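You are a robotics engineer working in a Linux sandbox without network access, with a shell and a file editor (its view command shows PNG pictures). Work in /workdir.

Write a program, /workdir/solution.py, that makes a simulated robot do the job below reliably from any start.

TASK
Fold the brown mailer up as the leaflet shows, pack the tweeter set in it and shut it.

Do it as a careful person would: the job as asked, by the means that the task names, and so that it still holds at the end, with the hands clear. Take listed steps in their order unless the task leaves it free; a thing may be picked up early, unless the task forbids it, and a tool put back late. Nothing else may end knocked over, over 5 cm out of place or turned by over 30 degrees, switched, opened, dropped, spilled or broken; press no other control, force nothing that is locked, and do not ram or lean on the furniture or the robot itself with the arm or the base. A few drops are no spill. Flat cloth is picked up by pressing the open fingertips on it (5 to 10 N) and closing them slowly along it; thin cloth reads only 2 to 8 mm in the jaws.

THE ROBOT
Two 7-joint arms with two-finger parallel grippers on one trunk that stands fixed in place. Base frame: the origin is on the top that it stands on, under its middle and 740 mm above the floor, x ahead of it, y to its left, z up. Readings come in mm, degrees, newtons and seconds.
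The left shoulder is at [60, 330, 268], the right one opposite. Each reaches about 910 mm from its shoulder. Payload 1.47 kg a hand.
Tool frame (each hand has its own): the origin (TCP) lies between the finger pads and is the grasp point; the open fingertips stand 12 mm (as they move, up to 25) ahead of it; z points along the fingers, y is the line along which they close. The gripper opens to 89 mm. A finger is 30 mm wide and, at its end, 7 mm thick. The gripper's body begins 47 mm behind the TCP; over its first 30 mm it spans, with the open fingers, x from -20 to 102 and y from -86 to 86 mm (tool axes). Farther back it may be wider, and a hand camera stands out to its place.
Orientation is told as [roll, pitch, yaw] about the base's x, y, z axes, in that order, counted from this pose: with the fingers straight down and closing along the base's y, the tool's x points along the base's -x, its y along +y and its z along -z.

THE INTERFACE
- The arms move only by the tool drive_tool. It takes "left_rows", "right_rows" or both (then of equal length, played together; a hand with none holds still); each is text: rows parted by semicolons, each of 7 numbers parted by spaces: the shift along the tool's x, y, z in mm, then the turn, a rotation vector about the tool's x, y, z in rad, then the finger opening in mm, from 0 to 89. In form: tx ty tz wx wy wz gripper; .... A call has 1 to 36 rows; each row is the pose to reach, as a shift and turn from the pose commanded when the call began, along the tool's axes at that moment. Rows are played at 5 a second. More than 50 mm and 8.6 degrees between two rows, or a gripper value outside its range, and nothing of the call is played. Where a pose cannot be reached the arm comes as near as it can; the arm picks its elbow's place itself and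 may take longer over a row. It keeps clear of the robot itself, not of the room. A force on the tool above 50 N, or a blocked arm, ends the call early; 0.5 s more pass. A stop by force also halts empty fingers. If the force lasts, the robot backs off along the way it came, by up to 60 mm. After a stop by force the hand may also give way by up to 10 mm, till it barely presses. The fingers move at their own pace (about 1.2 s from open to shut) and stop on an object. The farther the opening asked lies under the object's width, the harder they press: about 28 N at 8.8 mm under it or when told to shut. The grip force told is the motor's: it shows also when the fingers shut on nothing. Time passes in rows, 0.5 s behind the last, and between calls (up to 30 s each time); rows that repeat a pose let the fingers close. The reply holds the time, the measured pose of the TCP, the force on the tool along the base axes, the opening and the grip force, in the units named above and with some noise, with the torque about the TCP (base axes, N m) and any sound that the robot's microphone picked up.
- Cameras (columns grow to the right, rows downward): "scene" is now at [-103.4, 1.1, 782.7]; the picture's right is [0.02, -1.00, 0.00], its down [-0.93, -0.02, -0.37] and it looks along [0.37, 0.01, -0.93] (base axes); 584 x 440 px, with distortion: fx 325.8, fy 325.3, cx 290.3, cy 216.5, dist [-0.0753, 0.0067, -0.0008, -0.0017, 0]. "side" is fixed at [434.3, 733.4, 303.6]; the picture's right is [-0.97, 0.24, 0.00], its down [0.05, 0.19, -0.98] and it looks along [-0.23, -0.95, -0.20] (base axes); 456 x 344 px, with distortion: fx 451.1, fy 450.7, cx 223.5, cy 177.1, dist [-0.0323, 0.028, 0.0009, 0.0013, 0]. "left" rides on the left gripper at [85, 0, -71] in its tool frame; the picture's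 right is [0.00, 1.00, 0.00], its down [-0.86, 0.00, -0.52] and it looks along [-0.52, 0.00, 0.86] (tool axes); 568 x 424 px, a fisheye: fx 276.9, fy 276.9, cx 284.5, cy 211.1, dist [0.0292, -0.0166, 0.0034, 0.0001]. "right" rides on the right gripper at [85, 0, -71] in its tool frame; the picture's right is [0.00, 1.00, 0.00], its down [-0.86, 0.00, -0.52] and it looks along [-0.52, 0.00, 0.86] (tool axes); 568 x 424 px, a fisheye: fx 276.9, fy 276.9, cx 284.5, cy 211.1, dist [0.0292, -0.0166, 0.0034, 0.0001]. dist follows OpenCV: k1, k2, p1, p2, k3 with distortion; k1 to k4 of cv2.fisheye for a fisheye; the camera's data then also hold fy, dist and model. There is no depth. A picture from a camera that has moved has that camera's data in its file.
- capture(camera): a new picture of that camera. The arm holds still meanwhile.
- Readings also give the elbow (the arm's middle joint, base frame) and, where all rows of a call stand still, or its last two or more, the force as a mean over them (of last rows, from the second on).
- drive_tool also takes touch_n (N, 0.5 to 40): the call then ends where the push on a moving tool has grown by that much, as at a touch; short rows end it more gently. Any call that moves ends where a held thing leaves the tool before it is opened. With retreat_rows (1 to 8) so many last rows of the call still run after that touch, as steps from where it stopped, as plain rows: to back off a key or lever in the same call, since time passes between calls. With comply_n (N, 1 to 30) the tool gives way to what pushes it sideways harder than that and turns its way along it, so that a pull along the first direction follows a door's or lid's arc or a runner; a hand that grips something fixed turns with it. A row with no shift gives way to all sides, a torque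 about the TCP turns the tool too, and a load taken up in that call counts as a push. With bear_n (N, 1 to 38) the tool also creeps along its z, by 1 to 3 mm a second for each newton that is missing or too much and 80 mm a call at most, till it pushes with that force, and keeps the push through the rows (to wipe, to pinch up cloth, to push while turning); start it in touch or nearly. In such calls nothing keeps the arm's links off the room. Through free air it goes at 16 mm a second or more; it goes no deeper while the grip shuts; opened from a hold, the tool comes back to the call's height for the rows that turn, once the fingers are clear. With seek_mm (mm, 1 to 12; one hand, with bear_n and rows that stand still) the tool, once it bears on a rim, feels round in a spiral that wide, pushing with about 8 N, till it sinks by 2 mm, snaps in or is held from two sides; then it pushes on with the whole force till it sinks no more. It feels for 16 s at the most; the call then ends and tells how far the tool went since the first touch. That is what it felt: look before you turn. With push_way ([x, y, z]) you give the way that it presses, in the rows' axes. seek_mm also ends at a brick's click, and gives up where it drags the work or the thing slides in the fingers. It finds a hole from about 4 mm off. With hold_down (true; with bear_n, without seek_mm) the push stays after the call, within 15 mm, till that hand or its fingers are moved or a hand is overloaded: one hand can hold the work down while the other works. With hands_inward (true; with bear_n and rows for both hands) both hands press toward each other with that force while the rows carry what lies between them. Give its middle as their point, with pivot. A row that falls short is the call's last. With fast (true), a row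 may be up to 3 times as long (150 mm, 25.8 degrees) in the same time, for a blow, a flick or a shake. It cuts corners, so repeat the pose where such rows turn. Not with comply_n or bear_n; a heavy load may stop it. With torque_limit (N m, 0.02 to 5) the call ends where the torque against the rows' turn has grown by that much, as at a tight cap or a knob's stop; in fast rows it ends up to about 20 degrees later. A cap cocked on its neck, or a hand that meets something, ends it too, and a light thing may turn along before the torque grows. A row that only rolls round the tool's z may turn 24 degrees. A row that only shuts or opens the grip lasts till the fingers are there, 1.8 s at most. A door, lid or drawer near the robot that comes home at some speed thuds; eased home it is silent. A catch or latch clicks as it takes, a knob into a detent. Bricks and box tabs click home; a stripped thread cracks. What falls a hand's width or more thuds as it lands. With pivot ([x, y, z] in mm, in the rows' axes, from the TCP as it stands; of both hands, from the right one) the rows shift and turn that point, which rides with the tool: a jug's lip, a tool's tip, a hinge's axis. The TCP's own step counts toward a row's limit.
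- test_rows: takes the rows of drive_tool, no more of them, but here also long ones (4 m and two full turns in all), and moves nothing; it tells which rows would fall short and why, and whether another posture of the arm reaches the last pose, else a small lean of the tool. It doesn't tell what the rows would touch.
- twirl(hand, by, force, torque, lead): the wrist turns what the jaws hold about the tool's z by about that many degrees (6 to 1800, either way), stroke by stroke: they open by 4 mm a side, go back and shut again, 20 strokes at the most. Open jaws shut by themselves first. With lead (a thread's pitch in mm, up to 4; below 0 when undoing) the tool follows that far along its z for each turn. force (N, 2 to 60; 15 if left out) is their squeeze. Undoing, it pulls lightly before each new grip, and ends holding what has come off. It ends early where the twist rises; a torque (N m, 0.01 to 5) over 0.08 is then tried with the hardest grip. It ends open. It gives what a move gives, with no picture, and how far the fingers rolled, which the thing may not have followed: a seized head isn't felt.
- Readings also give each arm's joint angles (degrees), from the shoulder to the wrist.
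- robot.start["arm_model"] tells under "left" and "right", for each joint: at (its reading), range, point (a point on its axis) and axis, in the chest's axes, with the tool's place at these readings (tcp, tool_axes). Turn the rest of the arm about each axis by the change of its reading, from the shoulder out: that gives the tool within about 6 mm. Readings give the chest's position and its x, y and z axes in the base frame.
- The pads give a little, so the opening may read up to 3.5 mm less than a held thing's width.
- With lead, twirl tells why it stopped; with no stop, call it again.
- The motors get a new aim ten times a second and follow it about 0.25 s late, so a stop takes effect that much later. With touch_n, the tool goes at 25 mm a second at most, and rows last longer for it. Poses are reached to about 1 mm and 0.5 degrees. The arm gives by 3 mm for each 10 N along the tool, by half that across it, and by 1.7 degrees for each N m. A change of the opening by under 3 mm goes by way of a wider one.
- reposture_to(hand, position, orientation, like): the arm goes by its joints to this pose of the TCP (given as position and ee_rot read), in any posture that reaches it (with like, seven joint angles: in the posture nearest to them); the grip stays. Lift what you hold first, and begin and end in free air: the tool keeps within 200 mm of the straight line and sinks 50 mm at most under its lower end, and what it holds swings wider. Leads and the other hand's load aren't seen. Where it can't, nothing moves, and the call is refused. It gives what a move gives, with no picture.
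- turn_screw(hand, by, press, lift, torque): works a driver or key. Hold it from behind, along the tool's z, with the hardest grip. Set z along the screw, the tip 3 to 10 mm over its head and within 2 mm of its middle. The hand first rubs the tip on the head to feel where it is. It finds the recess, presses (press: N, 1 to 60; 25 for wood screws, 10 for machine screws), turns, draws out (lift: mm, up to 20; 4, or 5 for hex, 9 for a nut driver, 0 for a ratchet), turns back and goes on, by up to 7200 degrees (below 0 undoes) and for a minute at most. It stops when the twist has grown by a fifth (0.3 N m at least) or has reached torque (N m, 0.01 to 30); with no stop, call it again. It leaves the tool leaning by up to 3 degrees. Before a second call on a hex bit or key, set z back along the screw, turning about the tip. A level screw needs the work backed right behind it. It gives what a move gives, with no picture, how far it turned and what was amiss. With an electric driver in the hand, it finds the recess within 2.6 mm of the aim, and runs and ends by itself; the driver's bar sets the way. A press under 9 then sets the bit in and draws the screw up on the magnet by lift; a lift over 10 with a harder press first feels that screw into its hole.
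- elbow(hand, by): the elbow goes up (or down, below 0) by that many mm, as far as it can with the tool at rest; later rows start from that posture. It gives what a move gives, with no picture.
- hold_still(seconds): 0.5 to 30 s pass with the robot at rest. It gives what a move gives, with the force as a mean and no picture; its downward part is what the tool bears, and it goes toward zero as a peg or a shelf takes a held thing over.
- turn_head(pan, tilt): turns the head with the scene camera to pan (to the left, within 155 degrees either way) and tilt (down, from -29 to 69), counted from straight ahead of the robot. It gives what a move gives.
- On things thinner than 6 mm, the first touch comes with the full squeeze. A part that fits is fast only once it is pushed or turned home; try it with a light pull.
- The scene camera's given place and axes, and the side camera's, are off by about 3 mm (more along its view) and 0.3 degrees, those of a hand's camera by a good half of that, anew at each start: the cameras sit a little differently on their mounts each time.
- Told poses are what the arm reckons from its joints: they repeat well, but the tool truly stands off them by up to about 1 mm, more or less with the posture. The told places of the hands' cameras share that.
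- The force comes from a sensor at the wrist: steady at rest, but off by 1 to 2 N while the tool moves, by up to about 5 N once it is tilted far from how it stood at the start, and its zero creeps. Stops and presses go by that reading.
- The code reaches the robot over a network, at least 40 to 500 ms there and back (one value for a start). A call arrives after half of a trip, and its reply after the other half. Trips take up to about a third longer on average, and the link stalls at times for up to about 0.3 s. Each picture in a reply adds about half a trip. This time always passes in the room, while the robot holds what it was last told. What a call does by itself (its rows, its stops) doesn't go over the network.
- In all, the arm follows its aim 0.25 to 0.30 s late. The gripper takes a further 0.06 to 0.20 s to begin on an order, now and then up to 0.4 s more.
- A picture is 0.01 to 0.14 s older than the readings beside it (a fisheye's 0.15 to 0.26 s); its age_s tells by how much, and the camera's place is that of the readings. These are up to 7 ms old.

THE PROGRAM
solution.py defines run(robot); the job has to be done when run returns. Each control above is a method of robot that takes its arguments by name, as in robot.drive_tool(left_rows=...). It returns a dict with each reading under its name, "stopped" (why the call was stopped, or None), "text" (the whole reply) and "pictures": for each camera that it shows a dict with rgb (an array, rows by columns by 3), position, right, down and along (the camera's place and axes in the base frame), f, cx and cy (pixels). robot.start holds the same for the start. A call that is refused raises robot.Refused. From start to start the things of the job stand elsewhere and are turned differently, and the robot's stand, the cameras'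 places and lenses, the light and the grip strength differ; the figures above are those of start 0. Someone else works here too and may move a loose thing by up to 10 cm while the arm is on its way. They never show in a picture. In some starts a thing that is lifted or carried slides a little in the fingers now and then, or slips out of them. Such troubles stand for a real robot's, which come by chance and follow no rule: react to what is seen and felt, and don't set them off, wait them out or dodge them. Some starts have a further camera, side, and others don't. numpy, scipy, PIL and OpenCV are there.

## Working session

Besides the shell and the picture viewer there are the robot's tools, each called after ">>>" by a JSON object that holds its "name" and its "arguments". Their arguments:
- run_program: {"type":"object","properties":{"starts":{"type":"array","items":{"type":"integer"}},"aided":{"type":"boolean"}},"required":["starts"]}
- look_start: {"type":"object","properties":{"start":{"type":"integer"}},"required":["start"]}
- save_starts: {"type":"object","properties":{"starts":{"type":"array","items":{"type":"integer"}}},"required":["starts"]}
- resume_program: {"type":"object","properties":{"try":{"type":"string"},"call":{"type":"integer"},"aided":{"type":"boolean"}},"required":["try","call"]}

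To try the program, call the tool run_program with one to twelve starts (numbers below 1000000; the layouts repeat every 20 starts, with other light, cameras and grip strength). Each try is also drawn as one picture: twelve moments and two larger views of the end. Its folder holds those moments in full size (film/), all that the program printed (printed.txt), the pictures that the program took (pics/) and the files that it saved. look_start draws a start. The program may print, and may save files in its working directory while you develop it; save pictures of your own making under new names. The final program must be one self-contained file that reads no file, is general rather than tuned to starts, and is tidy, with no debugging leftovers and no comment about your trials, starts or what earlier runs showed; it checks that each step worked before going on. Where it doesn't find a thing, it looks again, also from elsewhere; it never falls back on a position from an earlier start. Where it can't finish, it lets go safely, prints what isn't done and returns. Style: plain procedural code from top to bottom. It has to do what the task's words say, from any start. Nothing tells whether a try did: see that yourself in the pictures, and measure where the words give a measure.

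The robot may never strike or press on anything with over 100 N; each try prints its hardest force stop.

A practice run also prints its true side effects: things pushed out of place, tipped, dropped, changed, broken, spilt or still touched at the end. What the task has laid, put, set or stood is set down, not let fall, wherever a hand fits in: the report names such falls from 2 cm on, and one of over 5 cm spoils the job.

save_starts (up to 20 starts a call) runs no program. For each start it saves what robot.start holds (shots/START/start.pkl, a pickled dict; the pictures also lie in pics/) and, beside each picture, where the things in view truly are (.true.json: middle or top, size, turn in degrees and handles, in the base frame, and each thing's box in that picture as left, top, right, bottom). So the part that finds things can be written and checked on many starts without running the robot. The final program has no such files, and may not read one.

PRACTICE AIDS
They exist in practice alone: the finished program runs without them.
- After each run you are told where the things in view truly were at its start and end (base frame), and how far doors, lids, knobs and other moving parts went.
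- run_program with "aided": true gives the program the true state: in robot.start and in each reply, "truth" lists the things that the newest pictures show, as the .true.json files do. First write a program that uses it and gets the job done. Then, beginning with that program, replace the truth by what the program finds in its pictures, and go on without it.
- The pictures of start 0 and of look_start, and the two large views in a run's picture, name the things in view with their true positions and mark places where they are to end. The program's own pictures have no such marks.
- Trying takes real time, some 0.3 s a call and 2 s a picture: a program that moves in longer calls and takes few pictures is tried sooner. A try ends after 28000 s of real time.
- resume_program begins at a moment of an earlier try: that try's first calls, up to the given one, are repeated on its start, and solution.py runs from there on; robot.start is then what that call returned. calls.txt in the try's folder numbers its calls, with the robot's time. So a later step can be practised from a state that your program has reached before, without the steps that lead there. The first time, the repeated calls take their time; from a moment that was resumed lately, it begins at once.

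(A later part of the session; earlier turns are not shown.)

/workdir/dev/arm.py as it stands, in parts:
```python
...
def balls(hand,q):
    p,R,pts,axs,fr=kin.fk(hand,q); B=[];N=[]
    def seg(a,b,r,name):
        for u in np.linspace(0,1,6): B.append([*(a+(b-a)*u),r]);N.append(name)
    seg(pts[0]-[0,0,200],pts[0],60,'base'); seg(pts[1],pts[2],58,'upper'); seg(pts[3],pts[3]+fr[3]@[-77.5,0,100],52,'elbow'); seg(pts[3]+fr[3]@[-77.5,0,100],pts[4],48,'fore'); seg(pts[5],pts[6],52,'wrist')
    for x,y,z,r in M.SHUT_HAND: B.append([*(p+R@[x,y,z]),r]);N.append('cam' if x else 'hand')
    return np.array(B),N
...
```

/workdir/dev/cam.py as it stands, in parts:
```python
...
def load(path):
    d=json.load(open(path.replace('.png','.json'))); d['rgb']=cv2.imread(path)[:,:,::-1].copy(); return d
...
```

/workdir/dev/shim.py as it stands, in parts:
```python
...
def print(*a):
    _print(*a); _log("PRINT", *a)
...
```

```bash
cd /workdir; dev/tr 060_start10 262 290 300 | grep -v "capture"; echo; dev/tr 060_start16 24 40 330; grep drag runs/060_start16/log.txt | head -2; grep -h "STOP" runs/060_start5/trace.txt | cut -c1-330
```

```text
#262 575.1 swing<raise_back L[-34.2 -50. 147.8] F[-0.9 -2.4 3.1] g3 q[30 36 54 93 -16 74 88] !left hand out of reach, approached as far as the arm can: row 7 (row 7: the arm would meet the other arm; short by 13.0 mm and 2.0 degrees) | M=210,-147,0 BW=125 LID=5 TF=-33
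#263 576.0 raise_back<fold_up L[-34.2 -50. 147.7] F[-0.8 -2.1 3.4] g3 !left hand out of reach, approached as far as the arm can: row 1 (row 1: the arm would meet the other arm; short by 4.0 mm and 1.0 degrees) |
#264 577.7 release<withdraw L[-34. -50.2 147.7] F[-0.2 -1.2 0.4] g30 | M=210,-150,0 tilt3 BW=116 TF=-6
#265 579.0 release<withdraw L[-28.5 -52.1 169.4] F[-0.4 -1.3 -0.3] g30 | M=210,-226,-14 tilt3 BW=93 LID=3 lfe=-20
#266 580.0 release<withdraw L[-28.4 -52. 174.7] F[-0.2 -1.1 -0.1] g30 !left hand out of reach, approached as far as the arm can: row 1 (row 1: the arm would meet the other arm; short by 34.0 mm and 0.0 degrees) | M=210,-227,-15 tilt6 BW=90
#267 581.4 release<withdraw L[-22.3 -54.9 197.7] F[-0.3 -1.2 -0.3] g30 | M=212,-230,-18 tilt14 BW=83 rfe=-24
#268 582.7 release<withdraw L[-22.7 -54.7 247.6] F[-0.5 -1.2 -0.2] g30 | M=211,-237,-19 BW=65 LID=0 TF=-4 lfe=-21
#269 584.0 release<withdraw R[236.3 -219.5 172.3] F[0. 0.3 0.2] g0 |
#270 586.0 release<withdraw R[237. -220.3 251.7] F[0.3 -0.1 0.5] g0 |
#271 590.5 fly<travel L[92.8 432.2 266.4] F[-0.1 -0.2 -0.1] g88 |
#272 593.1 fly<travel R[89.1 -147. 268. ] F[0.3 -0.1 0.9] g89 |
#274 == STEP 6 setting the back wall upright
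#275 598.6 fly<travel R[43.8 -56.9 72.7] F[0.2 0.3 0.5] g34 |
#276 601.1 come_in<pinch_front R[45.8 -56.5 29.4] F[0. 0.2 0.7] g34 q[-1 -37 9 180 12 45 16] |
#277 602.6 pinch<pinch_front R[45.7 -56.4 29.3] F[0.4 0.8 0.6] g3 | M=211,-236,-19
#278 603.9 bring_to<press_back R[36.7 -40. 30.1] F[0.2 0.3 0.8] g3 | M=217,-215,-27
#279 605.4 release<withdraw R[45.2 -56.2 29.9] F[0.4 0.4 0.7] g30 | M=217,-216,-27
#280 606.7 release<withdraw R[48.6 -56.1 54.9] F[0.1 0.5 0.7] g30 |
#281 608.6 release<withdraw R[48. -56.7 247.4] F[-0.1 0.3 0.7] g30 |
#282 611.8 fly<travel R[108.9 -28.5 268. ] F[0.3 -0.1 0.6] g89 |
#283 617.0 reposture<travel L[-152.6 488.9 267.4] F[0.2 0.1 -0.2] g88 q[-11 -50 14 147 11 82 -135] |
#284 621.2 fly<travel L[-61.7 17.7 248.6] F[-0.3 0.5 0.1] g34 !left hand out of reach, approached as far as the arm can: row 16 (row 16: the arm would meet the other arm; short by 7.0 mm and 0.0 degrees) |
#285 625.6 fly<travel L[-152.7 490.3 254.9] F[-0.1 -0. -0.3] g34 |
#286 630.5 reposture<travel L[-153. 489.1 255.5] F[-0.2 0.1 -0.5] g34 q[-29 -55 25 146 20 86 76] |
#287 632.0 fly<travel L[-153.1 489.2 267.8] F[-0.1 -0.2 -0.4] g89 |
#290 638.3 reposture<travel L[-152. 488.4 267.9] F[-0. 0.1 -0.2] g89 q[-10 -50 14 147 11 82 -135] |

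#24 capture<check_blank |
#24 == STEP 2 bringing the blank within reach
#25 48.2 fly<travel L[-53.8 142.1 18.8] F[-0.2 0.6 0.7] g0 |
#26 50.5 slide_blank<set_out L[-53.9 142.8 7. ] F[-0.2 0.3 1.2] g0 TOUCH |
#27 54.0 fly<travel R[66.8 1.6 176.3] F[-0.4 0.2 -0.4] g0 !right hand out of reach, approached as far as the arm can: row 14 (row 14: the arm would meet the robot's body; short by 16.0 mm and 1.0 degrees) |
#28 55.2 release<withdraw L[-54.1 152.6 30. ] F[-0.1 -0.1 0. ] g0 |
#29 57.3 release<withdraw L[-53.8 151.4 249.2] F[0. 0.3 0.5] g0 |
#30 58.5 release<withdraw R[67.8 11.1 199.9] F[0.4 -0.1 -0.2] g0 |
#31 59.8 release<withdraw R[67.7 10.6 249.2] F[-0.1 -0.1 -0.3] g0 |
#32 63.4 fly<travel R[468. 196.6 267.1] F[0. 0.1 -0.1] g89 |
#33 65.9 fly<travel L[-110.8 217.2 268.7] F[-0. -0.1 0. ] g89 |
#34 capture<check_blank |
#35 capture<check_blank |
#36 69.8 fly<travel L[-53.5 143.1 18.7] F[0.1 0.2 0.2] g0 |
#37 72.0 slide_blank<set_out L[-53.2 144.2 7. ] F[-0.6 -0.3 1.7] g0 TOUCH |
#38 75.5 fly<travel R[68.7 3. 176.4] F[-0. -0.2 0.2] g0 !right hand out of reach, approached as far as the arm can: row 14 (row 14: the arm would meet the other arm; short by 18.0 mm and 1.0 degrees) |
#39 76.7 release<withdraw L[-52.9 152.9 30.8] F[-0.1 0.3 0.6] g0 |
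#40 78.7 release<withdraw L[-53. 151.8 249.2] F[-0.3 0.2 0.4] g0 |
#24 44 drag [240.+240.j 163.+129.j] [ 80.+140.j 235. -48.j] to [119.6  31.4 -44. ] 0.2s
#35 66 drag [240.+240.j 163.+129.j] [ 80.+140.j 235. -48.j] to [119.6  31.5 -44. ] 0.2s
#30 69.9 slide_blank<set_out L[96. 68.9 7.1] F[1.9 -0.6 2.6] g0 q[-60 -55 111 111 70 81 82] R[-42.7 -16.5 6.7] F[-0.3 0.5 1.7] g0 q[-46 -17 60 164 24 50 53] STOP stopped in row 19 (left hand): the force on the tool passed its limit at 50 N (t | M=246,-209,58
#44 105.7 slide_blank<set_out L[101.8 7.3 7.5] F[0.8 -0.9 2.5] g0 q[-75 -59 114 101 67 85 78] R[-13.6 85.4 6.8] F[0.2 1.2 2.4] g0 q[-15 -31 65 169 53 57 61] STOP stopped in row 35 (left hand): the force on the tool passed its limit at 50 N (t | M=284,-198,35
#418 1030.9 roll_side<fold_up R[96.9 -11.7 23.9] F[-1.9 -0. -2.7] g11 q[24 -3 32 156 5 27 -126] STOP stopped in row 11 (right hand): the held thing left the tool; the commanded pose | M=263,50,-91 rt=70 ri=108
#448 1096.0 bear<hold_down R[57.7 -9.7 5.7] F[2.2 -1.7 6. ] g32 q[-11 -15 66 165 58 23 91] STOP stopped in row 3 (right hand): the arm was blocked (arm near the robot's body); |
#456 1117.9 right_walls<roll_side L[-60.5 84.1 159.6] F[-0.9 -0.1 0. ] g0 q[14 -11 28 137 18 47 -149] STOP stopped in row 10 (right hand): the arm was blocked (arm near the robot's body); | BW=88 LID=1
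#520 1265.7 release<withdraw R[62.3 -17.4 6.7] F[-0. -0.2 -0.6] g32 q[-5 -17 61 167 61 24 90] STOP stopped in row 3 (right hand): the held thing left the tool; the commanded pose | M=264,-53,-89
```

```bash
cd /workdir; grep "STEP" runs/060_start19/trace.txt | tr '\n' ';'; echo; dev/tr 060_start19 116 140 200 | grep -v "capture\|release"; dev/tr 060_start19 340 445 260 | grep -v "capture\|bear<"
```

```text
#9 == STEP 1 moving the tweeter set aside;#24 == STEP 2 bringing the blank within reach;#116 == STEP 3 folding the front wall up;#190 == STEP 4 raising the tuck flap;#233 == STEP 5 raising the back wall;#291 == STEP 6 setting the back wall upright;#345 == STEP 7 folding a back ear in;#392 == STEP 8 folding a front ear in;
#116 284.8 fly<travel R[84.2 -148.7 268. ] F[0. -0.5 0.2] g89 |
#116 == STEP 3 folding the front wall up
#117 290.0 fly<travel L[41.1 40.2 58.5] F[0. -0.3 0.4] g0 |
#118 292.6 come_in<hold_down L[42.2 39.9 13.9] F[-0.1 -0.3 0.2] g0 q[16 20 46 147 19 -3 38] |
#119 294.9 hold_down<fold_front L[42.5 39.9 4.9] F[0.2 -0.2 1.4] g0 TOUCH | M=219,-137,-1
#120 296.6 bear<hold_down L[42.5 39.5 3.5] F[-1.7 2.5 11.9] g0 | M=219,-138,-1
#121 298.5 bear<hold_down L[42.6 39.4 3.1] F[-3.1 4. 20.8] g0 |
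#122 300.2 bear<hold_down L[42.7 39.2 3.1] F[-3.5 4.2 31.3] g0 |
#123 302.1 bear<hold_down L[42.6 39.1 3.1] F[-0.4 1.7 31.3] g0 |
#124 303.8 bear<hold_down L[42.6 39.2 3.1] F[-0.4 -0.5 30.4] g0 |
#126 307.1 fly<travel R[41.7 -132.2 27.6] F[0.2 0. 0.1] g0 |
#127 308.9 come_in<touch_table R[41.5 -132.5 6.8] F[-0.1 -0.1 -0.2] g0 q[-30 -26 54 171 38 42 78] |
#128 311.3 touch_table<fold_edge R[42.4 -133. 0.5] F[0. -0.2 0.1] g0 TOUCH |
#129 312.4 touch_table<fold_edge R[42.5 -133. 0.5] F[0. -0.1 0. ] g0 |
#130 315.2 press_edge<fold_edge R[42.1 -123.9 1. ] F[-0.2 -0.9 0. ] g0 TOUCH |
#131 316.4 press_edge<fold_edge R[41.4 -123.1 1. ] F[1.4 -13.1 1.3] g0 | M=219,-137,-1
#132 317.6 press_edge<fold_edge R[41.5 -122.3 1. ] F[0.6 -14.3 1.8] g0 | M=219,-136,-1
#133 318.8 press_edge<fold_edge R[41.5 -120.8 1.1] F[1.2 -15.4 1.4] g0 | M=219,-135,-1
#134 320.0 press_edge<fold_edge R[41.6 -120.4 1.1] F[1. -15.6 1.8] g0 | M=219,-134,-1
#135 321.6 fold_edge<fold_front R[40.7 -113. 27.4] F[0.9 -15.9 2.9] g0 | M=218,-133,-1 FW=30
#136 322.8 fold_edge<fold_front R[42.1 -132.6 1.1] F[0. -0.2 0.2] g0 | FW=9
#137 324.1 press_edge<fold_edge R[41.3 -131.9 0.7] F[0. -0.6 0.3] g0 TOUCH |
#138 325.4 press_edge<fold_edge R[42.3 -129.1 0.7] F[-0.4 -0.4 -0.1] g0 |
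#139 326.5 press_edge<fold_edge R[41.8 -126.3 0.9] F[-0.2 -0.4 0. ] g0 |
#140 327.7 press_edge<fold_edge R[41.8 -122.6 0.9] F[-0.1 -0.3 0.1] g0 | M=218,-133,-2
#340 792.1 release<withdraw L[-182.1 2.7 261.4] F[0.3 -0.4 0. ] g89 |
#341 796.3 fly<travel L[-294.7 242.6 267.6] F[0.3 -0.4 0.5] g89 |
#342 801.1 reposture<travel L[-293.4 243.4 268.3] F[0.3 -0.3 0.1] g89 q[-29 -55 26 146 20 86 76] |
#343 802.7 fly<travel L[-294.6 243.2 267.8] F[0.4 -0.5 0.1] g89 |
#345 == STEP 7 folding a back ear in
#346 807.6 fly<travel R[45.2 -55.9 71.6] F[0.2 -0.5 0. ] g34 |
#347 810.5 come_in<pinch_front R[45.1 -56.4 30. ] F[-0.1 -0.6 -0.3] g34 q[28 -35 30 178 42 37 81] |
#348 812.2 pinch<pinch_front R[45.2 -56.5 29.8] F[-0.1 -0.5 0. ] g3 | M=223,-83,-62
#349 813.4 bring_to<hold_base R[39.2 -56.5 30.7] F[0.2 -0.3 -0.2] g3 | M=224,-79,-65 tilt1
#350 815.0 release<withdraw R[45.1 -56.7 30.4] F[0.3 -0.5 -0.2] g30 | M=224,-79,-65 BW=85
#351 816.4 release<withdraw R[48.2 -56. 55.1] F[-0.1 -0.4 -0.4] g30 |
#352 818.4 release<withdraw R[48.4 -56.6 247.7] F[0.4 -0.4 -0.1] g30 |
#353 821.0 fly<travel R[224.1 -19.6 267.7] F[0.2 -0.3 -0.2] g89 |
#354 822.6 reposture<rest R[223.1 -19.2 267.6] F[0.5 -0.7 -0.2] g89 q[-28 -55 25 146 20 86 76] |
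#355 826.5 fly<travel R[45.6 -56.5 72.3] F[0.1 -0.5 -0.1] g34 |
#356 829.4 come_in<pinch_front R[45.5 -56.6 29.2] F[0.4 -0.6 0.1] g34 q[29 -34 31 178 43 36 85] |
#357 831.2 pinch<pinch_front R[45.6 -56.6 29.2] F[0.3 -0.6 0. ] g3 |
#358 832.4 bring_to<hold_base R[39.8 -56.4 30.1] F[0.3 -0.6 0. ] g3 | M=224,-75,-68 tilt1
#359 834.0 release<withdraw R[45.2 -56.4 29.8] F[0.1 -0.7 -0.2] g30 | M=224,-76,-68
#360 835.3 release<withdraw R[49. -56.2 54.6] F[0.3 -0.6 -0.2] g30 |
#361 837.3 release<withdraw R[48.8 -56.3 247.2] F[0.4 -0.6 -0.1] g30 |
#362 839.9 fly<travel R[227.6 -10.6 268.3] F[0.1 -0.7 0. ] g89 |
#363 841.5 reposture<rest R[226.9 -10.2 267.7] F[0.3 -0.7 -0.1] g89 q[-28 -55 25 146 20 86 76] |
#364 845.5 fly<travel R[45.2 -57. 72.2] F[0.1 -0.7 0.1] g34 |
#365 848.3 come_in<pinch_front R[45.5 -56. 29. ] F[0.1 -0.6 0.1] g34 q[30 -34 31 178 44 35 89] |
#366 850.1 pinch<pinch_front R[45.5 -55.8 29.1] F[0.1 -0.6 0.1] g3 | M=225,-75,-68
#367 851.3 bring_to<hold_base R[40.2 -56. 29.8] F[0.2 -0.3 0.1] g3 | M=225,-72,-70
#368 852.7 release<withdraw R[45.1 -55.9 29.4] F[0.2 -0.3 -0.2] g30 |
#369 854.1 release<withdraw R[49. -56.3 54.4] F[0.3 -0.4 -0.1] g30 |
#370 856.1 release<withdraw R[49.4 -56.2 246.5] F[0.5 -0.6 -0.3] g30 |
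#371 858.8 fly<travel R[230.1 -1.9 268.1] F[0.2 -0.6 -0.2] g88 |
#372 860.4 reposture<rest R[229.7 -1.9 267.8] F[0.3 -0.4 0.1] g88 q[-28 -55 25 146 20 86 76] |
#373 863.8 fly<travel R[57.6 -11.8 59.4] F[0.2 -0.5 -0.1] g32 |
#374 867.0 come_in<hold_down R[58. -10.5 13.6] F[0.2 -0.5 -0.1] g32 q[2 -23 52 170 57 32 72] |
#375 869.0 hold_down<hold_base R[58.1 -10.2 5.4] F[0.2 -0.6 0.7] g32 TOUCH |
#382 884.0 reposture<travel L[-315.3 192.4 268.1] F[0.1 -0.3 0.4] g89 q[-11 -50 14 147 11 83 -153] |
#383 888.9 fly<travel L[-154.7 114.8 57.6] F[0.2 -0.5 0.4] g0 |
#384 891.9 come_in<fold_ear L[-130. 99.2 13.7] F[0.1 -0.6 0.1] g0 q[99 -71 -112 167 -112 30 -74] |
#385 895.1 fold_ear<fold_up L[-68.4 28.7 13.1] F[-0.4 -1.1 0.8] g0 | BW=81 lbe=150
#386 903.8 fold_ear<fold_up L[-68.7 29. 12.7] F[-0.4 -1.1 0.6] g0 R[60. -9.2 4.6] F[0.6 -0.9 26.2] g34 | M=226,-72,-70
#387 905.7 fold_ear<fold_up L[-117.2 25.4 13.1] F[0.2 -0.2 0.2] g0 | lbe=90
#388 907.1 fold_ear<fold_up L[-139.5 0.1 75.3] F[0.2 -0.4 0.2] g0 |
#389 910.9 fly<travel L[-315.8 191.5 256. ] F[0.1 -0.7 0.3] g0 |
#390 914.4 reposture<travel L[-315.2 192.6 255.5] F[0.3 -0.5 0.4] g0 q[-28 -55 25 146 20 86 76] |
#391 916.0 fly<travel L[-315.3 193.1 260.1] F[0.4 -0.8 0.4] g65 |
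#392 == STEP 8 folding a front ear in
#393 922.4 release<withdraw R[61.4 -12.4 3. ] F[-1. 1.2 10.7] g62 | M=220,-76,-70 FW=73 rfe=-18 lfe=-19
#394 923.8 release<withdraw R[66.5 -15.9 23. ] F[0.3 -0.4 -0.1] g60 | rfe=-20
#395 926.0 release<withdraw R[67.1 -15.9 250.4] F[0.2 -0.4 0.1] g60 |
#396 928.6 fly<travel R[231.7 -1.4 268.2] F[-0. -0.3 0. ] g88 |
#397 932.3 fly<travel R[44.7 -54.4 71.6] F[0.1 -0.5 -0.2] g34 |
#398 934.5 come_in<pinch_front R[44.3 -54. 54.5] F[0.2 -0.2 1.5] g34 q[28 -42 33 176 42 44 94] TOUCH | M=219,-77,-70
#399 935.9 release<withdraw R[48.5 -55.4 79.1] F[0.5 -0.7 -0.3] g34 |
#400 937.9 release<withdraw R[48.1 -55.3 247.5] F[0.3 -0.4 -0.1] g34 |
#401 940.5 fly<travel R[231.5 0.2 268.4] F[0.1 -0.3 -0.1] g89 |
#402 942.1 reposture<rest R[231.4 0.1 267.3] F[0.4 -0.1 -0.3] g89 q[-28 -54 25 146 20 86 76] |
#405 947.5 fly<travel R[45.6 -64.9 70.4] F[0. -0.2 -0.2] g34 |
#406 951.0 come_in<pinch_front R[45.3 -64.4 28.5] F[0.2 -0.6 0. ] g34 q[78 -41 -44 181 -38 34 144] ELBOW-499 |
#407 952.8 pinch<pinch_front R[45. -63.9 29. ] F[0.1 -0.5 0.2] g3 ELBOW-500 | M=211,-80,-70 FW=90 rfe=-22 lfe=-22
#408 954.0 bring_to<hold_base R[40.2 -63.8 29.8] F[0.1 -0.4 -0.2] g3 ELBOW-495 | M=213,-77,-72
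#409 955.3 release<withdraw R[45.1 -64.3 29.5] F[0. -0.5 -0.1] g30 ELBOW-495 |
#410 956.7 release<withdraw R[48.4 -64.8 54.4] F[0.2 -0.5 -0.2] g30 ELBOW-533 |
#411 958.7 release<withdraw R[48.5 -65.2 248. ] F[0.3 -0.4 -0.1] g30 ELBOW-578 |
#412 961.3 fly<travel R[230.1 11. 267.6] F[0. -0.3 -0.1] g89 ELBOW-576 |
#413 964.2 reposture<rest R[229.2 9.9 267.3] F[0.1 -0.4 -0.2] g89 q[-28 -55 25 146 20 86 76] |
#414 968.3 fly<travel R[45.9 -63.9 70.9] F[0.3 -0.5 0. ] g34 |
#415 971.8 come_in<pinch_front R[44.7 -63.9 29.1] F[0.4 -0.5 0. ] g34 q[77 -39 -40 181 -33 32 144] |
#416 973.8 pinch<pinch_front R[44.8 -63.9 29.2] F[0.3 -0.2 0.3] g3 |
#417 974.9 bring_to<hold_base R[39.6 -63.5 29. ] F[0.1 -0.3 -0.1] g3 | M=214,-73,-74
#418 976.3 release<withdraw R[44.6 -63.8 28.7] F[0.2 -0.4 0.1] g30 |
#419 977.8 release<withdraw R[48.4 -63.8 54.2] F[0. -0.3 -0.1] g30 ELBOW-521 |
#420 979.8 release<withdraw R[48.7 -64.3 247.7] F[0.1 -0.4 0.1] g30 ELBOW-573 |
#421 982.4 fly<travel R[232.1 15.5 268.1] F[0.2 -0.5 0. ] g89 ELBOW-570 |
#422 985.3 reposture<rest R[231.8 16.4 267.8] F[0.1 -0.3 0. ] g89 q[-28 -54 25 146 20 86 76] |
#423 989.3 fly<travel R[44.9 -64.3 70.3] F[0.2 -0.6 0. ] g34 |
#424 992.9 come_in<pinch_front R[45.3 -64. 28.8] F[0.3 -0.3 0.1] g34 q[76 -37 -35 181 -28 30 144] |
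#425 994.6 pinch<pinch_front R[45.3 -64.1 28.8] F[0.2 -0.4 0.3] g3 | M=214,-74,-74
#426 995.9 bring_to<hold_base R[41.2 -63.7 28.9] F[0.5 -0.5 0. ] g3 | M=215,-71,-76
#427 997.3 release<withdraw R[45.1 -64. 28.6] F[0.1 -0.4 0.2] g30 |
#428 998.6 release<withdraw R[49.2 -64.3 53.8] F[-0. -0.6 -0.1] g30 ELBOW-513 |
#429 1000.6 release<withdraw R[48.8 -64.1 247.2] F[0.2 -0.3 -0.1] g30 ELBOW-567 |
#430 1003.2 fly<travel R[233.4 21.4 267.7] F[0.3 -0.6 0.1] g89 ELBOW-565 |
#431 1006.1 reposture<rest R[232.8 22.4 267.7] F[0.2 -0.4 0.1] g89 q[-28 -55 25 146 20 86 76] |
#432 1009.9 fly<travel R[57.9 -11.6 59.3] F[0.3 -0.3 0.1] g32 |
#433 1012.9 come_in<hold_down R[57.9 -10.5 14.2] F[0.4 -0.6 -0.2] g32 q[12 -22 45 172 55 28 81] |
#434 1015.0 hold_down<hold_base R[57.8 -10.5 5.6] F[0.1 0.1 0.6] g32 TOUCH |
#442 1030.7 reposture<travel L[-330.1 169.5 267.6] F[0. -0.6 0. ] g89 q[-10 -50 13 147 10 82 -99] |
#443 1034.9 fly<travel L[-102.5 -109.9 75.7] F[0.5 -0.4 0.4] g0 !left hand out of reach, approached as far as the arm can: row 17 (row 17: the arm would meet the robot's body; short by 18.0 mm and 0.0 degrees) |
#444 1036.3 release<withdraw L[-103. -106. 100.4] F[0.5 -0.2 -0.2] g0 |
#445 1038.2 release<withdraw L[-103. -106.2 248.1] F[0.3 -0.4 0. ] g0 |
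```

```bash
cd /workdir; cat dev/arm.py dev/kin.py; python3 - <<'E'
import json,glob
for s in range(20):
    seen={}
    for f in glob.glob('shots/%d/pics/*.true.json'%s)+glob.glob('shots/%d/*.true.json'%s):
        d=json.load(open(f)); d=d if isinstance(d,list) else d.get('things',d)
        for t in d:
            if not t['name'].startswith('brown mailer '): seen[t['name']]=t
    print(s,'; '.join('%s %s %s%s'%(n,[int(v) for v in t.get('centre',t.get('top'))],t.get('yaw'),'' if n in('brown mailer','tweeter set') else t.get('size')) for n,t in seen.items()))
E
```

```text
import sys; sys.path.insert(0,'/workdir/dev')
import numpy as np, kin
from scipy.spatial.transform import Rotation as Rot
import main as M
np.set_printoptions(suppress=True,precision=0,linewidth=200)
def track(hand,q,poses,start):
    now=start
    for p in poses:
        n=int(max(np.linalg.norm(p[0]-now[0])/15,np.degrees(np.linalg.norm(M.turn_between(now[1],p[1])))/4))+1
        for u in np.arange(1,n+1)/n:
            q,e=kin.ik(hand,now[0]+(p[0]-now[0])*u,M.blend(now[1],p[1],u),q,pull=0,iters=8)
        now=p
    return q,e
def balls(hand,q):
    p,R,pts,axs,fr=kin.fk(hand,q); B=[];N=[]
    def seg(a,b,r,name):
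        for u in np.linspace(0,1,6): B.append([*(a+(b-a)*u),r]);N.append(name)
    seg(pts[0]-[0,0,200],pts[0],60,'base'); seg(pts[1],pts[2],58,'upper'); seg(pts[3],pts[3]+fr[3]@[-77.5,0,100],52,'elbow'); seg(pts[3]+fr[3]@[-77.5,0,100],pts[4],48,'fore'); seg(pts[5],pts[6],52,'wrist')
    for x,y,z,r in M.SHUT_HAND: B.append([*(p+R@[x,y,z]),r]);N.append('cam' if x else 'hand')
    return np.array(B),N
def gap(ql,qr):
    (A,na),(B,nb)=balls('left',ql),balls('right',qr)
    d=np.linalg.norm(A[:,None,:3]-B[None,:,:3],axis=2)-A[:,3:]-B[:,3]
    i,j=np.unravel_index(d.argmin(),d.shape); return '%.0f %s-%s'%(d.min(),na[i],nb[j])
def elbow(hand,q): return kin.fk(hand,q)[2][3]
def trav(hand,q,now,pose,h=272):
    top=(np.r_[now[0][:2],max(h,now[0][2])],now[1],0)
    return track(hand,q,[top,*M.flight(hand,top,(np.r_[pose[0][:2],max(h,pose[0][2])],*pose[1:])),pose],now)[0]
def home(hand,y=290,x=300):
    pose=(np.array([x,y*M.SIDE[hand],280.]),M.upright((0,M.SIDE[hand])),89)
    return kin.ik(hand,*pose[:2],[-30,-55,28,146,22,87,77],pull=0)[0],pose
def station(s): M.MODEL.update(zip(M.PLACE,s)); M.MODEL.update({k:0. for k in M.HINGES})
import numpy as np
from scipy.spatial.transform import Rotation as Rot
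LO = np.array([-175, -116, -175, -3, -175, -95, -175.0])
HI = np.array([175, 118, 175, 181, 175, 178, 175.0])
LINKS = np.array([[0, 0, 0], [0, 0, 0], [0, 0, 293], [52.5, 0, 0], [-77.5, 0, 342.5], [0, 0, 0], [-76, 0, 97], [0, 0, 149.8]], float)
def fk(hand, q):
    s = -1.0 if hand == "left" else 1.0
    p = np.array([60.0, -330.0 * s, 268.0]); R = np.eye(3)
    pts = np.zeros((7, 3)); axs = np.zeros((7, 3)); frames=[]
    for j, a in enumerate(np.radians(q)):
        p = p + R @ LINKS[j]
        pts[j] = p
        if j % 2 == 0:
            c, n = np.cos(a * s), np.sin(a * s)
            axs[j] = R[:, 2] * s
            R = R @ np.array([[c, -n, 0], [n, c, 0], [0, 0, 1]])
        else:
            c, n = np.cos(a), np.sin(a)
            axs[j] = R[:, 1]
            R = R @ np.array([[c, 0, n], [0, 1, 0], [-n, 0, c]])
        frames.append(R)
    return p + R @ LINKS[7], R * [-1, -1, 1], pts, axs, frames
def ik(hand, p, R, q0, pull=0.3, iters=60):
    q = np.array(q0, float)
    for it in range(iters):
        p1, R1, pts, axs, _ = fk(hand, q)
        e = np.r_[(p - p1) / 300, Rot.from_matrix(R @ R1.T).as_rotvec()]
        J = np.vstack([np.cross(axs, p1 - pts).T / 300, axs.T])
        Ji = J.T @ np.linalg.inv(J @ J.T + 1e-4 * np.eye(6))
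        u = (q - (LO + HI) / 2) / ((HI - LO) / 2)
        g = -np.radians(q) * [0, 0, 1, 0, 0.3, 0, 0] - 3 * u ** 9
        dq = Ji @ e + (np.eye(7) - Ji @ J) @ g * (pull if it < iters - 8 else 0)
        dq *= min(1, 0.35 / (np.abs(dq).max() + 1e-9))
        q = np.clip(q + np.degrees(dq), LO + 1, HI - 1)
        if np.abs(dq).max() < 2e-4 and np.abs(e).max() < 1e-3: break
    return q, float(np.linalg.norm(e))
def natural(hand, p, R):
    s = -1.0 if hand == "left" else 1.0
    w = p - R[:, 2] * 247
    az = np.degrees(np.arctan2(w[1] + 330 * s, w[0] - 60)) * s
    best = None
    for q7 in (-120, 0, 120):
        q, e = ik(hand, p, R, [az, -15, 0, 125, 0, 70, q7])
        u = (q - (LO + HI) / 2) / ((HI - LO) / 2)
        c = e * 1000 + (q[2] / 90) ** 2 + 0.3 * (q[4] / 90) ** 2 + (u ** 8).sum()
        if best is None or c < best[0]: best = (c, q, e)
    return best[1], best[2]
0 brown mailer [227, -166, 2] 115.0; tweeter set [171, 163, 19] -160.0
1 brown mailer [199, -104, 2] 103.0; tweeter set [203, 166, 19] -177.0
2 brown mailer [188, -150, 2] 104.0; tweeter set [218, 144, 19] 36.0
3 brown mailer [140, -47, 2] 106.0; tweeter set [186, 316, 19] -46.0
4 brown mailer [279, -168, 2] 80.0; tweeter set [155, 154, 19] 138.0
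5 brown mailer [239, -241, 2] 71.0; tweeter set [171, 118, 19] -99.0
6 brown mailer [216, -187, 2] 79.0; tweeter set [219, 189, 19] -170.0
7 brown mailer [246, -151, 2] 79.0; tweeter set [205, 242, 19] 65.0
8 brown mailer [182, -96, 2] 61.0; tweeter set [261, 292, 19] -55.0
9 brown mailer [218, -128, 2] 109.0; tweeter set [257, 106, 19] 138.0
10 brown mailer [244, -150, 2] 95.0; tweeter set [102, 132, 19] 167.0
11 brown mailer [211, -103, 2] 53.0; tweeter set [241, 297, 19] 5.0
12 brown mailer [186, -151, 2] 68.0; tweeter set [174, 192, 19] 147.0
13 brown mailer [176, -135, 2] 76.0; tweeter set [132, 129, 19] 95.0
14 brown mailer [258, -87, 2] 60.0; tweeter set [203, 208, 19] -177.0
15 brown mailer [35, 170, 2] -91.0; tweeter set [220, -44, 19] -104.0; leaflet [458, 246, 133] -80.0[420.0, 193.0, 265.0]; tape dispenser [440, 680, 36] -75.0[150.0, 58.0, 72.0]; duct tape [440, -270, 24] -90.0[115.0, 115.0, 48.0]
16 brown mailer [87, 169, 2] -88.0; tweeter set [215, -81, 19] -6.0; leaflet [468, 142, 133] -94.0[420.0, 193.0, 265.0]; tape dispenser [440, 680, 36] -75.0[150.0, 58.0, 72.0]
17 brown mailer [239, -21, 2] 84.0; tweeter set [268, 317, 19] -68.0
18 brown mailer [239, -101, 2] 127.0; tweeter set [231, 143, 19] 127.0
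19 brown mailer [147, -83, 2] 100.0; tweeter set [0, 153, 19] 118.0
```

```bash
cd /workdir; grep drag runs/060_start5/log.txt | head -4; dev/tr 060_start19 140 146 200; python3 - <<'E'
import sys; sys.path.insert(0,'dev')
import numpy as np, arm, kin
for ql,qr in (([-60,-55,111,111,70,81,82],[-46,-17,60,164,24,50,53]),([-75,-59,114,101,67,85,78],[-15,-31,65,169,53,57,61]),([-19,4,74,150,21,44,101],[15,-35,56,170,58,61,82]),([14,-11,28,137,18,47,-149],[-11,-15,66,165,58,23,91]),([16,20,46,147,19,-3,38],[-22,-29,45,172,33,46,83])):
    print(arm.gap(ql,qr))
    for h,q in (('left',ql),('right',qr)):
        p,R,pts,axs,fr=kin.fk(h,q); B,N=arm.balls(h,q); d=np.hypot(B[:,0]+15,B[:,1])-B[:,3]-25
        print('  ',h,'tcp',p,'elbow',pts[3],'wrist',pts[5],'mast gap %.0f %s z=%.0f'%(d.min(),N[d.argmin()],B[d.argmin(),2]))
E
grep -n "#133" runs/060_start10/calls.txt | head -2; sed -n 133,135p runs/060_start10/calls.txt | cut -c1-300
```

```text
#25 51 drag [180.-180.j 310. -89.j] [320.-300.j 171.-216.j] to [ 221.3 -182.9   17.8] 0.1s
#39 85 drag [200.-140.j 313.-111.j] [320.-260.j 162.-198.j] to [ 223.7 -169.9    0. ] 0.1s
#53 121 drag [160.-140.j 174. +58.j] [320.-280.j 116.-148.j] to [ 208. -145.    0.] 0.0s
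#67 156 drag [180.+80.j 150.-34.j] [320. -80.j 252.-220.j] to [ 208. -145.    0.] 0.0s
#140 327.7 press_edge<fold_edge R[41.8 -122.6 0.9] F[-0.1 -0.3 0.1] g0 | M=218,-133,-2
#141 328.9 press_edge<fold_edge R[42.3 -119.8 1. ] F[0.8 -2.2 0.1] g0 | M=218,-134,-2
#142 330.1 press_edge<fold_edge R[42.2 -119.5 1.2] F[1.8 -6.7 0.4] g0 |
#143 331.2 press_edge<fold_edge R[42. -119.5 1.2] F[1.2 -10.4 1.2] g0 |
#144 332.6 release<withdraw R[46. -116.2 25.1] F[-0.1 -0.2 0.1] g0 |
#145 334.8 release<withdraw R[46.3 -116.3 248.1] F[0. -0.3 0.1] g0 |
#146 336.6 fly<travel R[84.9 -150.5 266.1] F[0. -0.2 0.2] g85 |
58 wrist-wrist
   left tcp [ 219. -131.   34.] elbow [-23.  88. 421.] wrist [ 243. -100.  290.] mast gap -34 elbow z=412
   right tcp [ 251. -290.   29.] elbow [  51. -255.  556.] wrist [ 274. -276.  286.] mast gap 186 upper z=548
26 wrist-hand
   left tcp [ 302. -118.   27.] elbow [ 38.  64. 401.] wrist [327. -99. 284.] mast gap 5 upper z=419
   right tcp [ 174. -177.   28.] elbow [ -55. -250.  531.] wrist [ 187. -182.  286.] mast gap 118 elbow z=480
90 hand-wrist
   left tcp [190.  46.  47.] elbow [109. 294. 559.] wrist [229.  92. 297.] mast gap 159 hand z=111
   right tcp [  95. -124.   48.] elbow [ -90. -325.  525.] wrist [ 120. -152.  303.] mast gap 107 hand z=113
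106 hand-wrist
   left tcp [357.  23. 184.] elbow [ 44. 309. 564.] wrist [292. 106. 419.] mast gap 195 elbow z=566
   right tcp [ 261. -110.   31.] elbow [  15. -272.  557.] wrist [ 185. -153.  274.] mast gap 143 elbow z=493
114 hand-hand
   left tcp [266. -87.  37.] elbow [179. 257. 531.] wrist [206.  61. 241.] mast gap 152 wrist z=241
   right tcp [ 250. -275.   41.] elbow [ -28. -255.  542.] wrist [ 224. -261.  298.] mast gap 171 elbow z=515
133 304.3 s drive_tool
134 305.6 s drive_tool
135 307.7 s drive_tool
```

View /workdir/runs/060_start5/film.png

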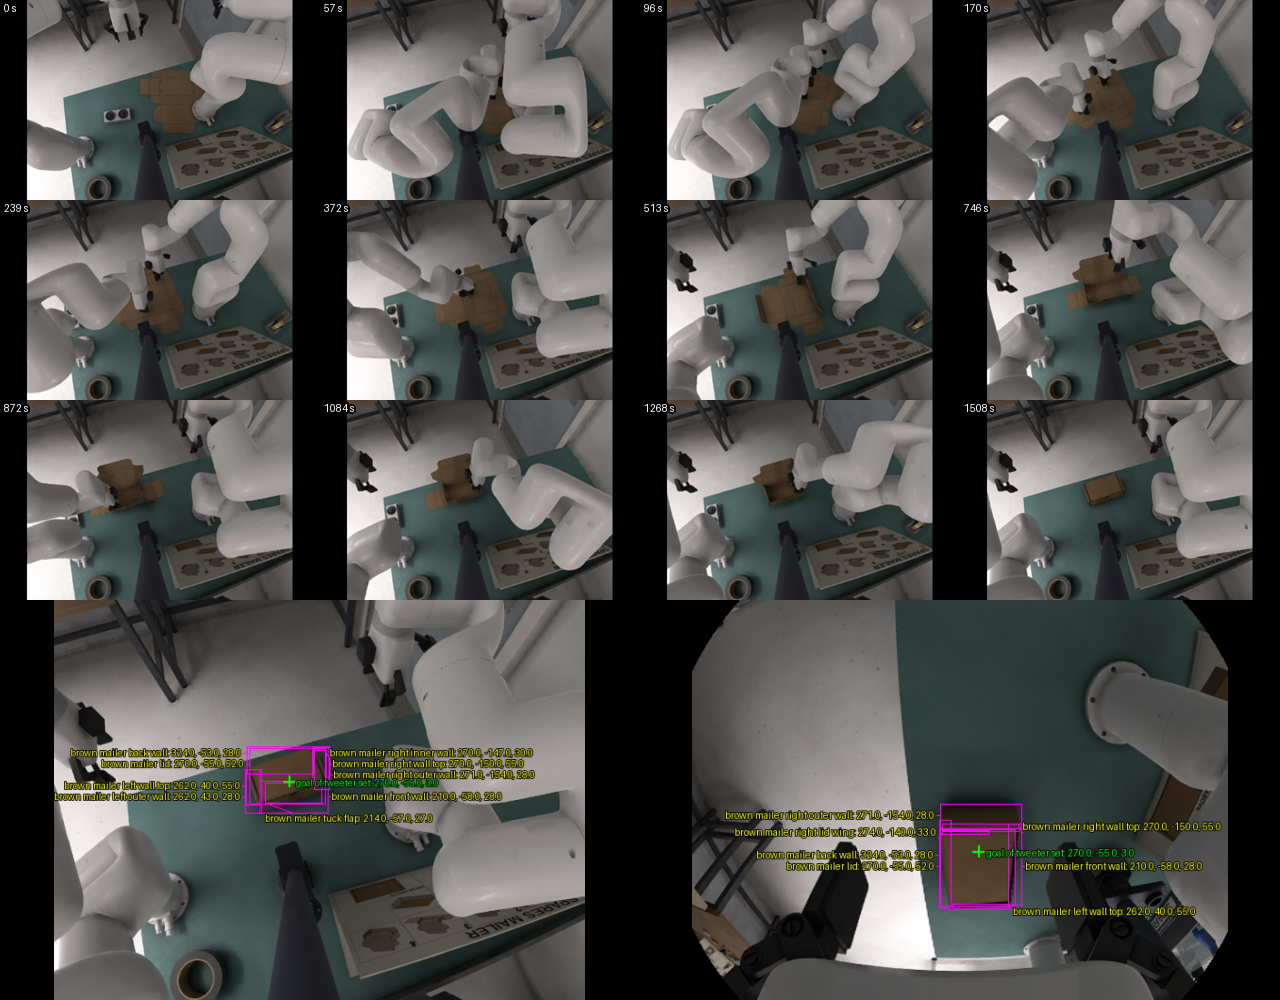

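```bash
cd /workdir; cat runs/054_start0/printed.txt | cut -c1-220 | head -50; ls runs/054_start0; cat dev/x3.py | head -40
```

```text
calls.txt
film
film.png
log.txt
pics
printed.txt
solution.py
trace.txt
def run(robot):
    begin(_Proxy(robot)); BOT["robot"].capture(camera="scene")
    def truth():
        MODEL.update({k: v for k, v in _truth().items() if k in PLACE})
    truth()
    hand = "right" if MODEL["y"] < 0 else "left"
    withdraw()
    first = True
    for name, cam, lean, g, n, mm in (("up", (1,0), (0,0), 0, 5, 10), ("narrow30", (1,0), (30,0), 0, 5, 10), ("narrow30 slow", (1,0), (30,0), 0, 5, 3), ("narrow12", (1,0), (12,0), 0, 5, 10),
                                  ("narrow30 open", (1,0), (30,0), 30, 5, 10), ("back30", (0,-SIDE[hand]*-1), (30,0), 0, 5, 10), ("narrow30 12N", (1,0), (30,0), 0, 12, 10)):
        for way in ((0, 50 * SIDE[hand] * -1), (0, 50 * SIDE[hand]), ) + (((40, 0), (-40, 0)) if name == "narrow30" else ()):
            truth(); c = place()[:2] + world_way([0, 45, 0])[:2]
            tool = upright(cam, lean)
            pose = lambda p, z: at([*p, z + 15 * abs(tool[2, 0]) + 7 * abs(tool[2, 1])], tool, g, frame=(0, 0, 0))
            if first: travel(hand, pose(c, 30)); first = False
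            go(hand, pose(c, 20), pose(c, 7))
            go(hand, pose(c, -2), mm=2, touch_n=2)
            before = place(); p0 = aim(hand)
            k = int(np.linalg.norm(way) / mm)
            rows = [p0] * 4 + [(p0[0] + np.r_[way, 0] * u, p0[1], g) for u in np.arange(1, k + 1) / k]
            BOT["reading"] = r = BOT["robot"].drive_tool(**{hand + "_rows": rows_text(hand, rows)}, bear_n=n, push_way=[float(v) for v in tool.T @ -UP])
            set_aim(hand, measured(hand)[0], tool); truth()
            _log(name, way, "hand", (measured(hand)[0] - p0[0]), "blank", place()[:2] + world_way([0, 45, 0])[:2] - c, wrap(place()[2] - before[2]), np.array(r[hand + "_wrist_force"]), (r["stopped"] or "")[:70])
            shift(hand, 20 * UP)
```

```bash
cd /workdir; cut -c1-200 runs/054_start0/log.txt | head -40; grep -n "def run" -A28 runs/054_start0/solution.py | tail -30
```

```text
#2 8 reset 0 [ 24 -43   1 144   0  79   0] [ -89 -395  518]
#3 11 (275, -220, 280, 60) [ 41 -50 -10 147  -7  82 -52] [ -78 -460  498]
#4 13 (275, -220, 280, 100) [ 53 -52 -18 147 -14  84 -84] [ -48 -500  488]
#5 14 (275, -220, 280, 130) [  62  -54  -23  146  -18   85 -108] [ -22 -524  478]
#6 16 (275, -220, 280, 153) [  69  -57  -27  146  -22   88 -126] [   2 -543  467]
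#7 17 (275, -220, 280, 153) [  69  -57  -27  146  -22   88 -126] [   2 -543  468]
#8 20 (275, -220, 280, 100) [ 52 -52 -17 147 -14  83 -84] [ -50 -497  489]
#9 24 (275, -220, 280, 0) [ 23 -49   2 147   2  81  -2] [-112 -402  500]
#10 28 (275, -220, 280, -100) [ -5 -53  21 146  17  85  80] [-142 -293  483]
#11 29 (275, -220, 280, -130) [-14 -56  26 146  22  87 104] [-146 -256  470]
#12 31 (275, -220, 280, -153) [-20 -59  30 146  26  90 122] [-145 -226  457]
#13 32 (275, -220, 280, -153) [-20 -59  30 146  26  90 122] [-145 -226  457]
#14 38 (275, -220, 280, 0) [ 24 -49   2 147   2  81  -2] [-110 -404  501]
#15 39 reset 0 [ 24 -43   1 144   0  79   0] [ -89 -395  517]
#16 41 (320, -200, 70, 0) [ 24 -17   2 164   2  33  -1] [  27 -343  564]
#17 42 (280, -200, 70, 0) [ 28 -26   4 171   3  34  -2] [ -12 -364  555]
#18 43 (260, -200, 70, 0) [ 30 -30   5 174   4  36  -3] [ -31 -377  547]
#19 44 (240, -200, 70, 0) [ 32 -36   5 177   5  38  -3] [ -52 -395  536]
#20 45 (225, -200, 70, 0) [ 35 -40   6 179   6  40  -4] [ -65 -410  526]
#21 46 (225, -200, 70, 0) [ 35 -40   6 179   6  40  -4] [ -65 -410  526]
#22 48 (200, -150, 70, 0) [ 46 -34  10 176   9  38  -5] [ -30 -409  541]
#23 49 (100, -100, 70, 0) [ 68 -32  17 175  15  38 -10] [   2 -430  542]
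#24 52 (320, -200, 70, 0) [ 24 -17   2 164   1  32  -1] [  27 -343  564]
#25 54 reset 0 [ 24 -44   0 145   0  78   0] [ -90 -397  516]
#26 58 (320, -200, 70, 100) [ 47 -18 -23 164 -13  34 -91] [  45 -377  562]
#27 59 (260, -200, 70, 100) [ 47 -31 -18 174 -16  38 -89] [  -3 -422  544]
#28 60 (240, -200, 70, 100) [ 48 -37 -17 177 -16  40 -89] [ -18 -440  533]
#29 61 (225, -200, 70, 100) [ 49 -41 -16 179 -16  42 -89] [ -30 -455  523]
#30 63 (320, -200, 70, 100) [ 47 -18 -23 164 -13  34 -90] [  44 -377  562]
#31 66 reset 0 [ 24 -44   1 145   0  79   0] [ -91 -396  516]
#32 70 (320, -200, 70, -100) [  1 -19  29 164  16  34  89] [   9 -306  560]
#33 71 (260, -200, 70, -100) [ 12 -33  27 173  23  39  84] [ -61 -332  540]
#34 72 (240, -200, 70, -100) [ 17 -38  27 176  25  42  83] [ -84 -348  528]
#35 73 (225, -200, 70, -100) [ 20 -42  27 178  26  44  83] [-102 -364  516]
#36 75 (320, -200, 70, -100) [  1 -19  29 164  16  34  88] [   9 -306  560]
#37 78 reset 25 [  6 -45  14 144  10  80 -11] [-113 -334  511]
#38 82 (320, -200, 70, 100) [ 29 -17  -3 164  -2  33 -99] [  31 -349  564]
#39 83 (260, -200, 70, 100) [ 33 -30   0 174   0  36 -99] [ -26 -387  547]
#40 84 (240, -200, 70, 100) [  36  -36    0  177    0   39 -100] [ -45 -405  536]
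#41 85 (225, -200, 70, 100) [  38  -40    1  179    1   41 -100] [ -57 -420  526]
--
974:def run(robot):
975-    try: _run(_Proxy(robot)); _log("end")
976-    except Exception: _log(traceback.format_exc()[-900:]); _print(traceback.format_exc()[-300:])
977-def _run(robot):
978-    begin(robot)
979-    def rep(tag,h="right"):
980-        r=BOT["reading"]; _log(tag,np.round(r[h+"_joint angles"]).astype(int),np.round(r[h+"_elbow"]).astype(int))
981-    reposture("left",(np.array([300.,260,300]),upright((1,0)),0),23)
982-    h="right"
983-    def pose(x,y,z,roll):
984-        a=np.degrees(np.arctan2(y+330,x-60))+roll
985-        return (np.array([x,y,z],float),upright((cos(a),sin(a))),0)
986-    def reset(q3):
987-        p,t,_=pose(300,-220,280,0)
988-        BOT["reading"]=robot.reposture_to(hand=h,position=[float(v) for v in p],like=[23-q3*0.8,-35,q3,143,q3*0.5,72,0],orientation=[float(v) for v in Rotation.from_matrix(t@STRAIGHT_DOWN).as_euler("xyz",degrees=True)])
989-        set_aim(h,*measured(h)); rep("reset %d"%q3)
990-    def to(*a):
991-        go(h,*flight(h,pose(*a))); rep(a)
992-    reset(0)
993-    for roll in (60,100,130,153,153,100,0,-100,-130,-153,-153,0): to(275,-220,280,roll)
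994-    reset(0)
995-    for y,x in ((-200,320),(-200,280),(-200,260),(-200,240),(-200,225),(-200,225),(-150,200),(-100,100),(-200,320)): to(x,y,70,0)
996-    for roll in (100,-100):
997-        reset(0)
998-        for y,x in ((-200,320),(-200,260),(-200,240),(-200,225),(-200,320)): to(x,y,70,roll)
999-    for roll in (100,-100):
1000-        reset(25)
1001-        for y,x in ((-200,320),(-200,260),(-200,240),(-200,225),(-200,320)): to(x,y,70,roll)
1002-    BOT["reading"]=robot.elbow(hand=h,by=100); rep("elbow up"); _log(BOT["reading"]["text"][:200])
```

```bash
cd /workdir; tail -8 runs/054_start0/log.txt | cut -c1-300; tail -4 runs/054_start0/calls.txt; grep -h "come_in\|swing" runs/060_start7/trace.txt | sed 's/F\[[^]]*\]//' | cut -c1-130
```

```text
left_position: [299.7, 260.3, 300.2]
left_ee_rot: [-0.1, 0.0, 179.9]
left_wrist_force: [-0.2, 0.4, 0.2]
left_ft_torque: [-0.07, -0.02, 0.0]
left_grip_width: 88.9
left_gripper_force: 0.0
left_
#49 100 end
46 96.4 s drive_tool
47 97.8 s drive_tool
48 99.3 s drive_tool
49 100.4 s elbow
#120 276.5 come_in<hold_down L[43. 40.5 13.8]  g0 q[19 20 44 148 15 -4 44] |
#129 291.1 come_in<touch_table R[42.2 -132.8 7.3]  g0 q[-29 -25 52 171 36 42 77] |
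#157 348.6 come_in<hold_down R[10.2 149.7 13.7]  g0 q[12 5 46 153 58 23 0] |
#166 363.8 come_in<touch_table L[9.6 288. 7. ]  g0 q[-23 -28 73 163 51 48 94] |
#189 403.8 come_in<hold_down R[78.1 -15.9 14.2]  g0 q[-25 21 49 138 2 59 113] |
#197 419.3 come_in<raise_back L[-33.5 221. 27.1]  g72 q[21 -14 40 163 42 37 26] |
#199 426.2 swing<raise_back L[-33.3 16.5 178.1]  g3 q[18 5 52 118 12 60 66] | M=212,-143,2 tilt1 BW=100 LID=7 TF=-20 rw=-3
#202 431.6 swing<raise_back L[-33.3 -50.3 147.6]  g3 q[36 32 46 93 -10 73 85] !left hand out of reach, approached as far as the ar
#215 458.9 come_in<pinch_front R[45.7 -54. 30.1]  g34 q[2 -23 29 169 23 41 8] |
#224 480.5 come_in<hold_down L[-169.6 1.4 14.4]  g70 q[-15 -17 67 165 59 26 86] |
#234 498.3 come_in<press_back R[-29.5 186.8 144.3]  g0 q[-26 21 65 115 -12 55 135] |
#246 542.1 come_in<hold_down R[58.8 -10.8 13.5]  g32 q[-10 -19 65 165 59 27 90] |
#257 566.2 come_in<fold_ear L[-130. 100.2 13.2]  g0 q[122 -44 -110 152 -18 14 -158] |
#274 606.6 come_in<hold_down R[57.7 -10.8 14.1]  g32 q[-4 -20 61 167 60 27 90] |
#285 629.2 come_in<fold_ear L[-102.8 -104.1 12.9]  g0 q[15 -9 54 160 29 32 -136] |
#302 668.6 come_in<pinch_front R[44.6 -61.7 28.6]  g34 q[25 -27 44 173 50 29 113] |
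#311 687.2 come_in<hold_down L[-58.2 -11. 14. ]  g32 q[-10 -20 64 166 61 28 89] |
#321 708.8 come_in<fold_ear R[130.7 99.3 13.2]  g0 q[120 -43 -109 154 -17 13 -158] |
#338 748.2 come_in<hold_down L[-58. -10.5 13.6]  g32 q[-5 -19 61 167 59 26 91] |
#349 770.6 come_in<fold_ear R[103.4 -104.6 13. ]  g0 q[14 -10 56 160 32 32 -137] |
#370 832.1 come_in<touch_table R[232.3 -0.5 6.2]  g0 q[1 -13 36 166 24 33 -74] |
#405 905.1 come_in<pinch_front R[44.4 -57.6 29.7]  g34 q[-19 -65 87 150 83 68 102] |
#414 924.2 come_in<hold_down R[57.7 -11. 13.9]  g32 q[-10 -20 65 165 60 28 90] |
#434 970.6 come_in<touch_table L[-231.8 0.6 7.3]  g0 q[-1 -12 36 165 21 33 -75] |
#471 1044.4 come_in<pinch_front R[45.1 -56.4 30.2]  g34 q[5 -30 61 167 59 35 104] |
#476 1053.5 come_in<fold_wing L[-130.8 92.5 98.7]  g0 q[-12 -4 26 154 82 56 36] |
#488 1087.3 come_in<pinch_front L[-45.2 -56.4 29.5]  g34 q[-21 -62 88 149 81 65 100] |
#493 1096.5 come_in<fold_wing R[131.1 79.8 98.1]  g0 q[-18 -8 8 158 66 65 32] |
#501 1123.5 come_in<fold_tuck R[44.9 53.6 192.6]  g56 q[3 -30 36 142 18 61 -62] |
```

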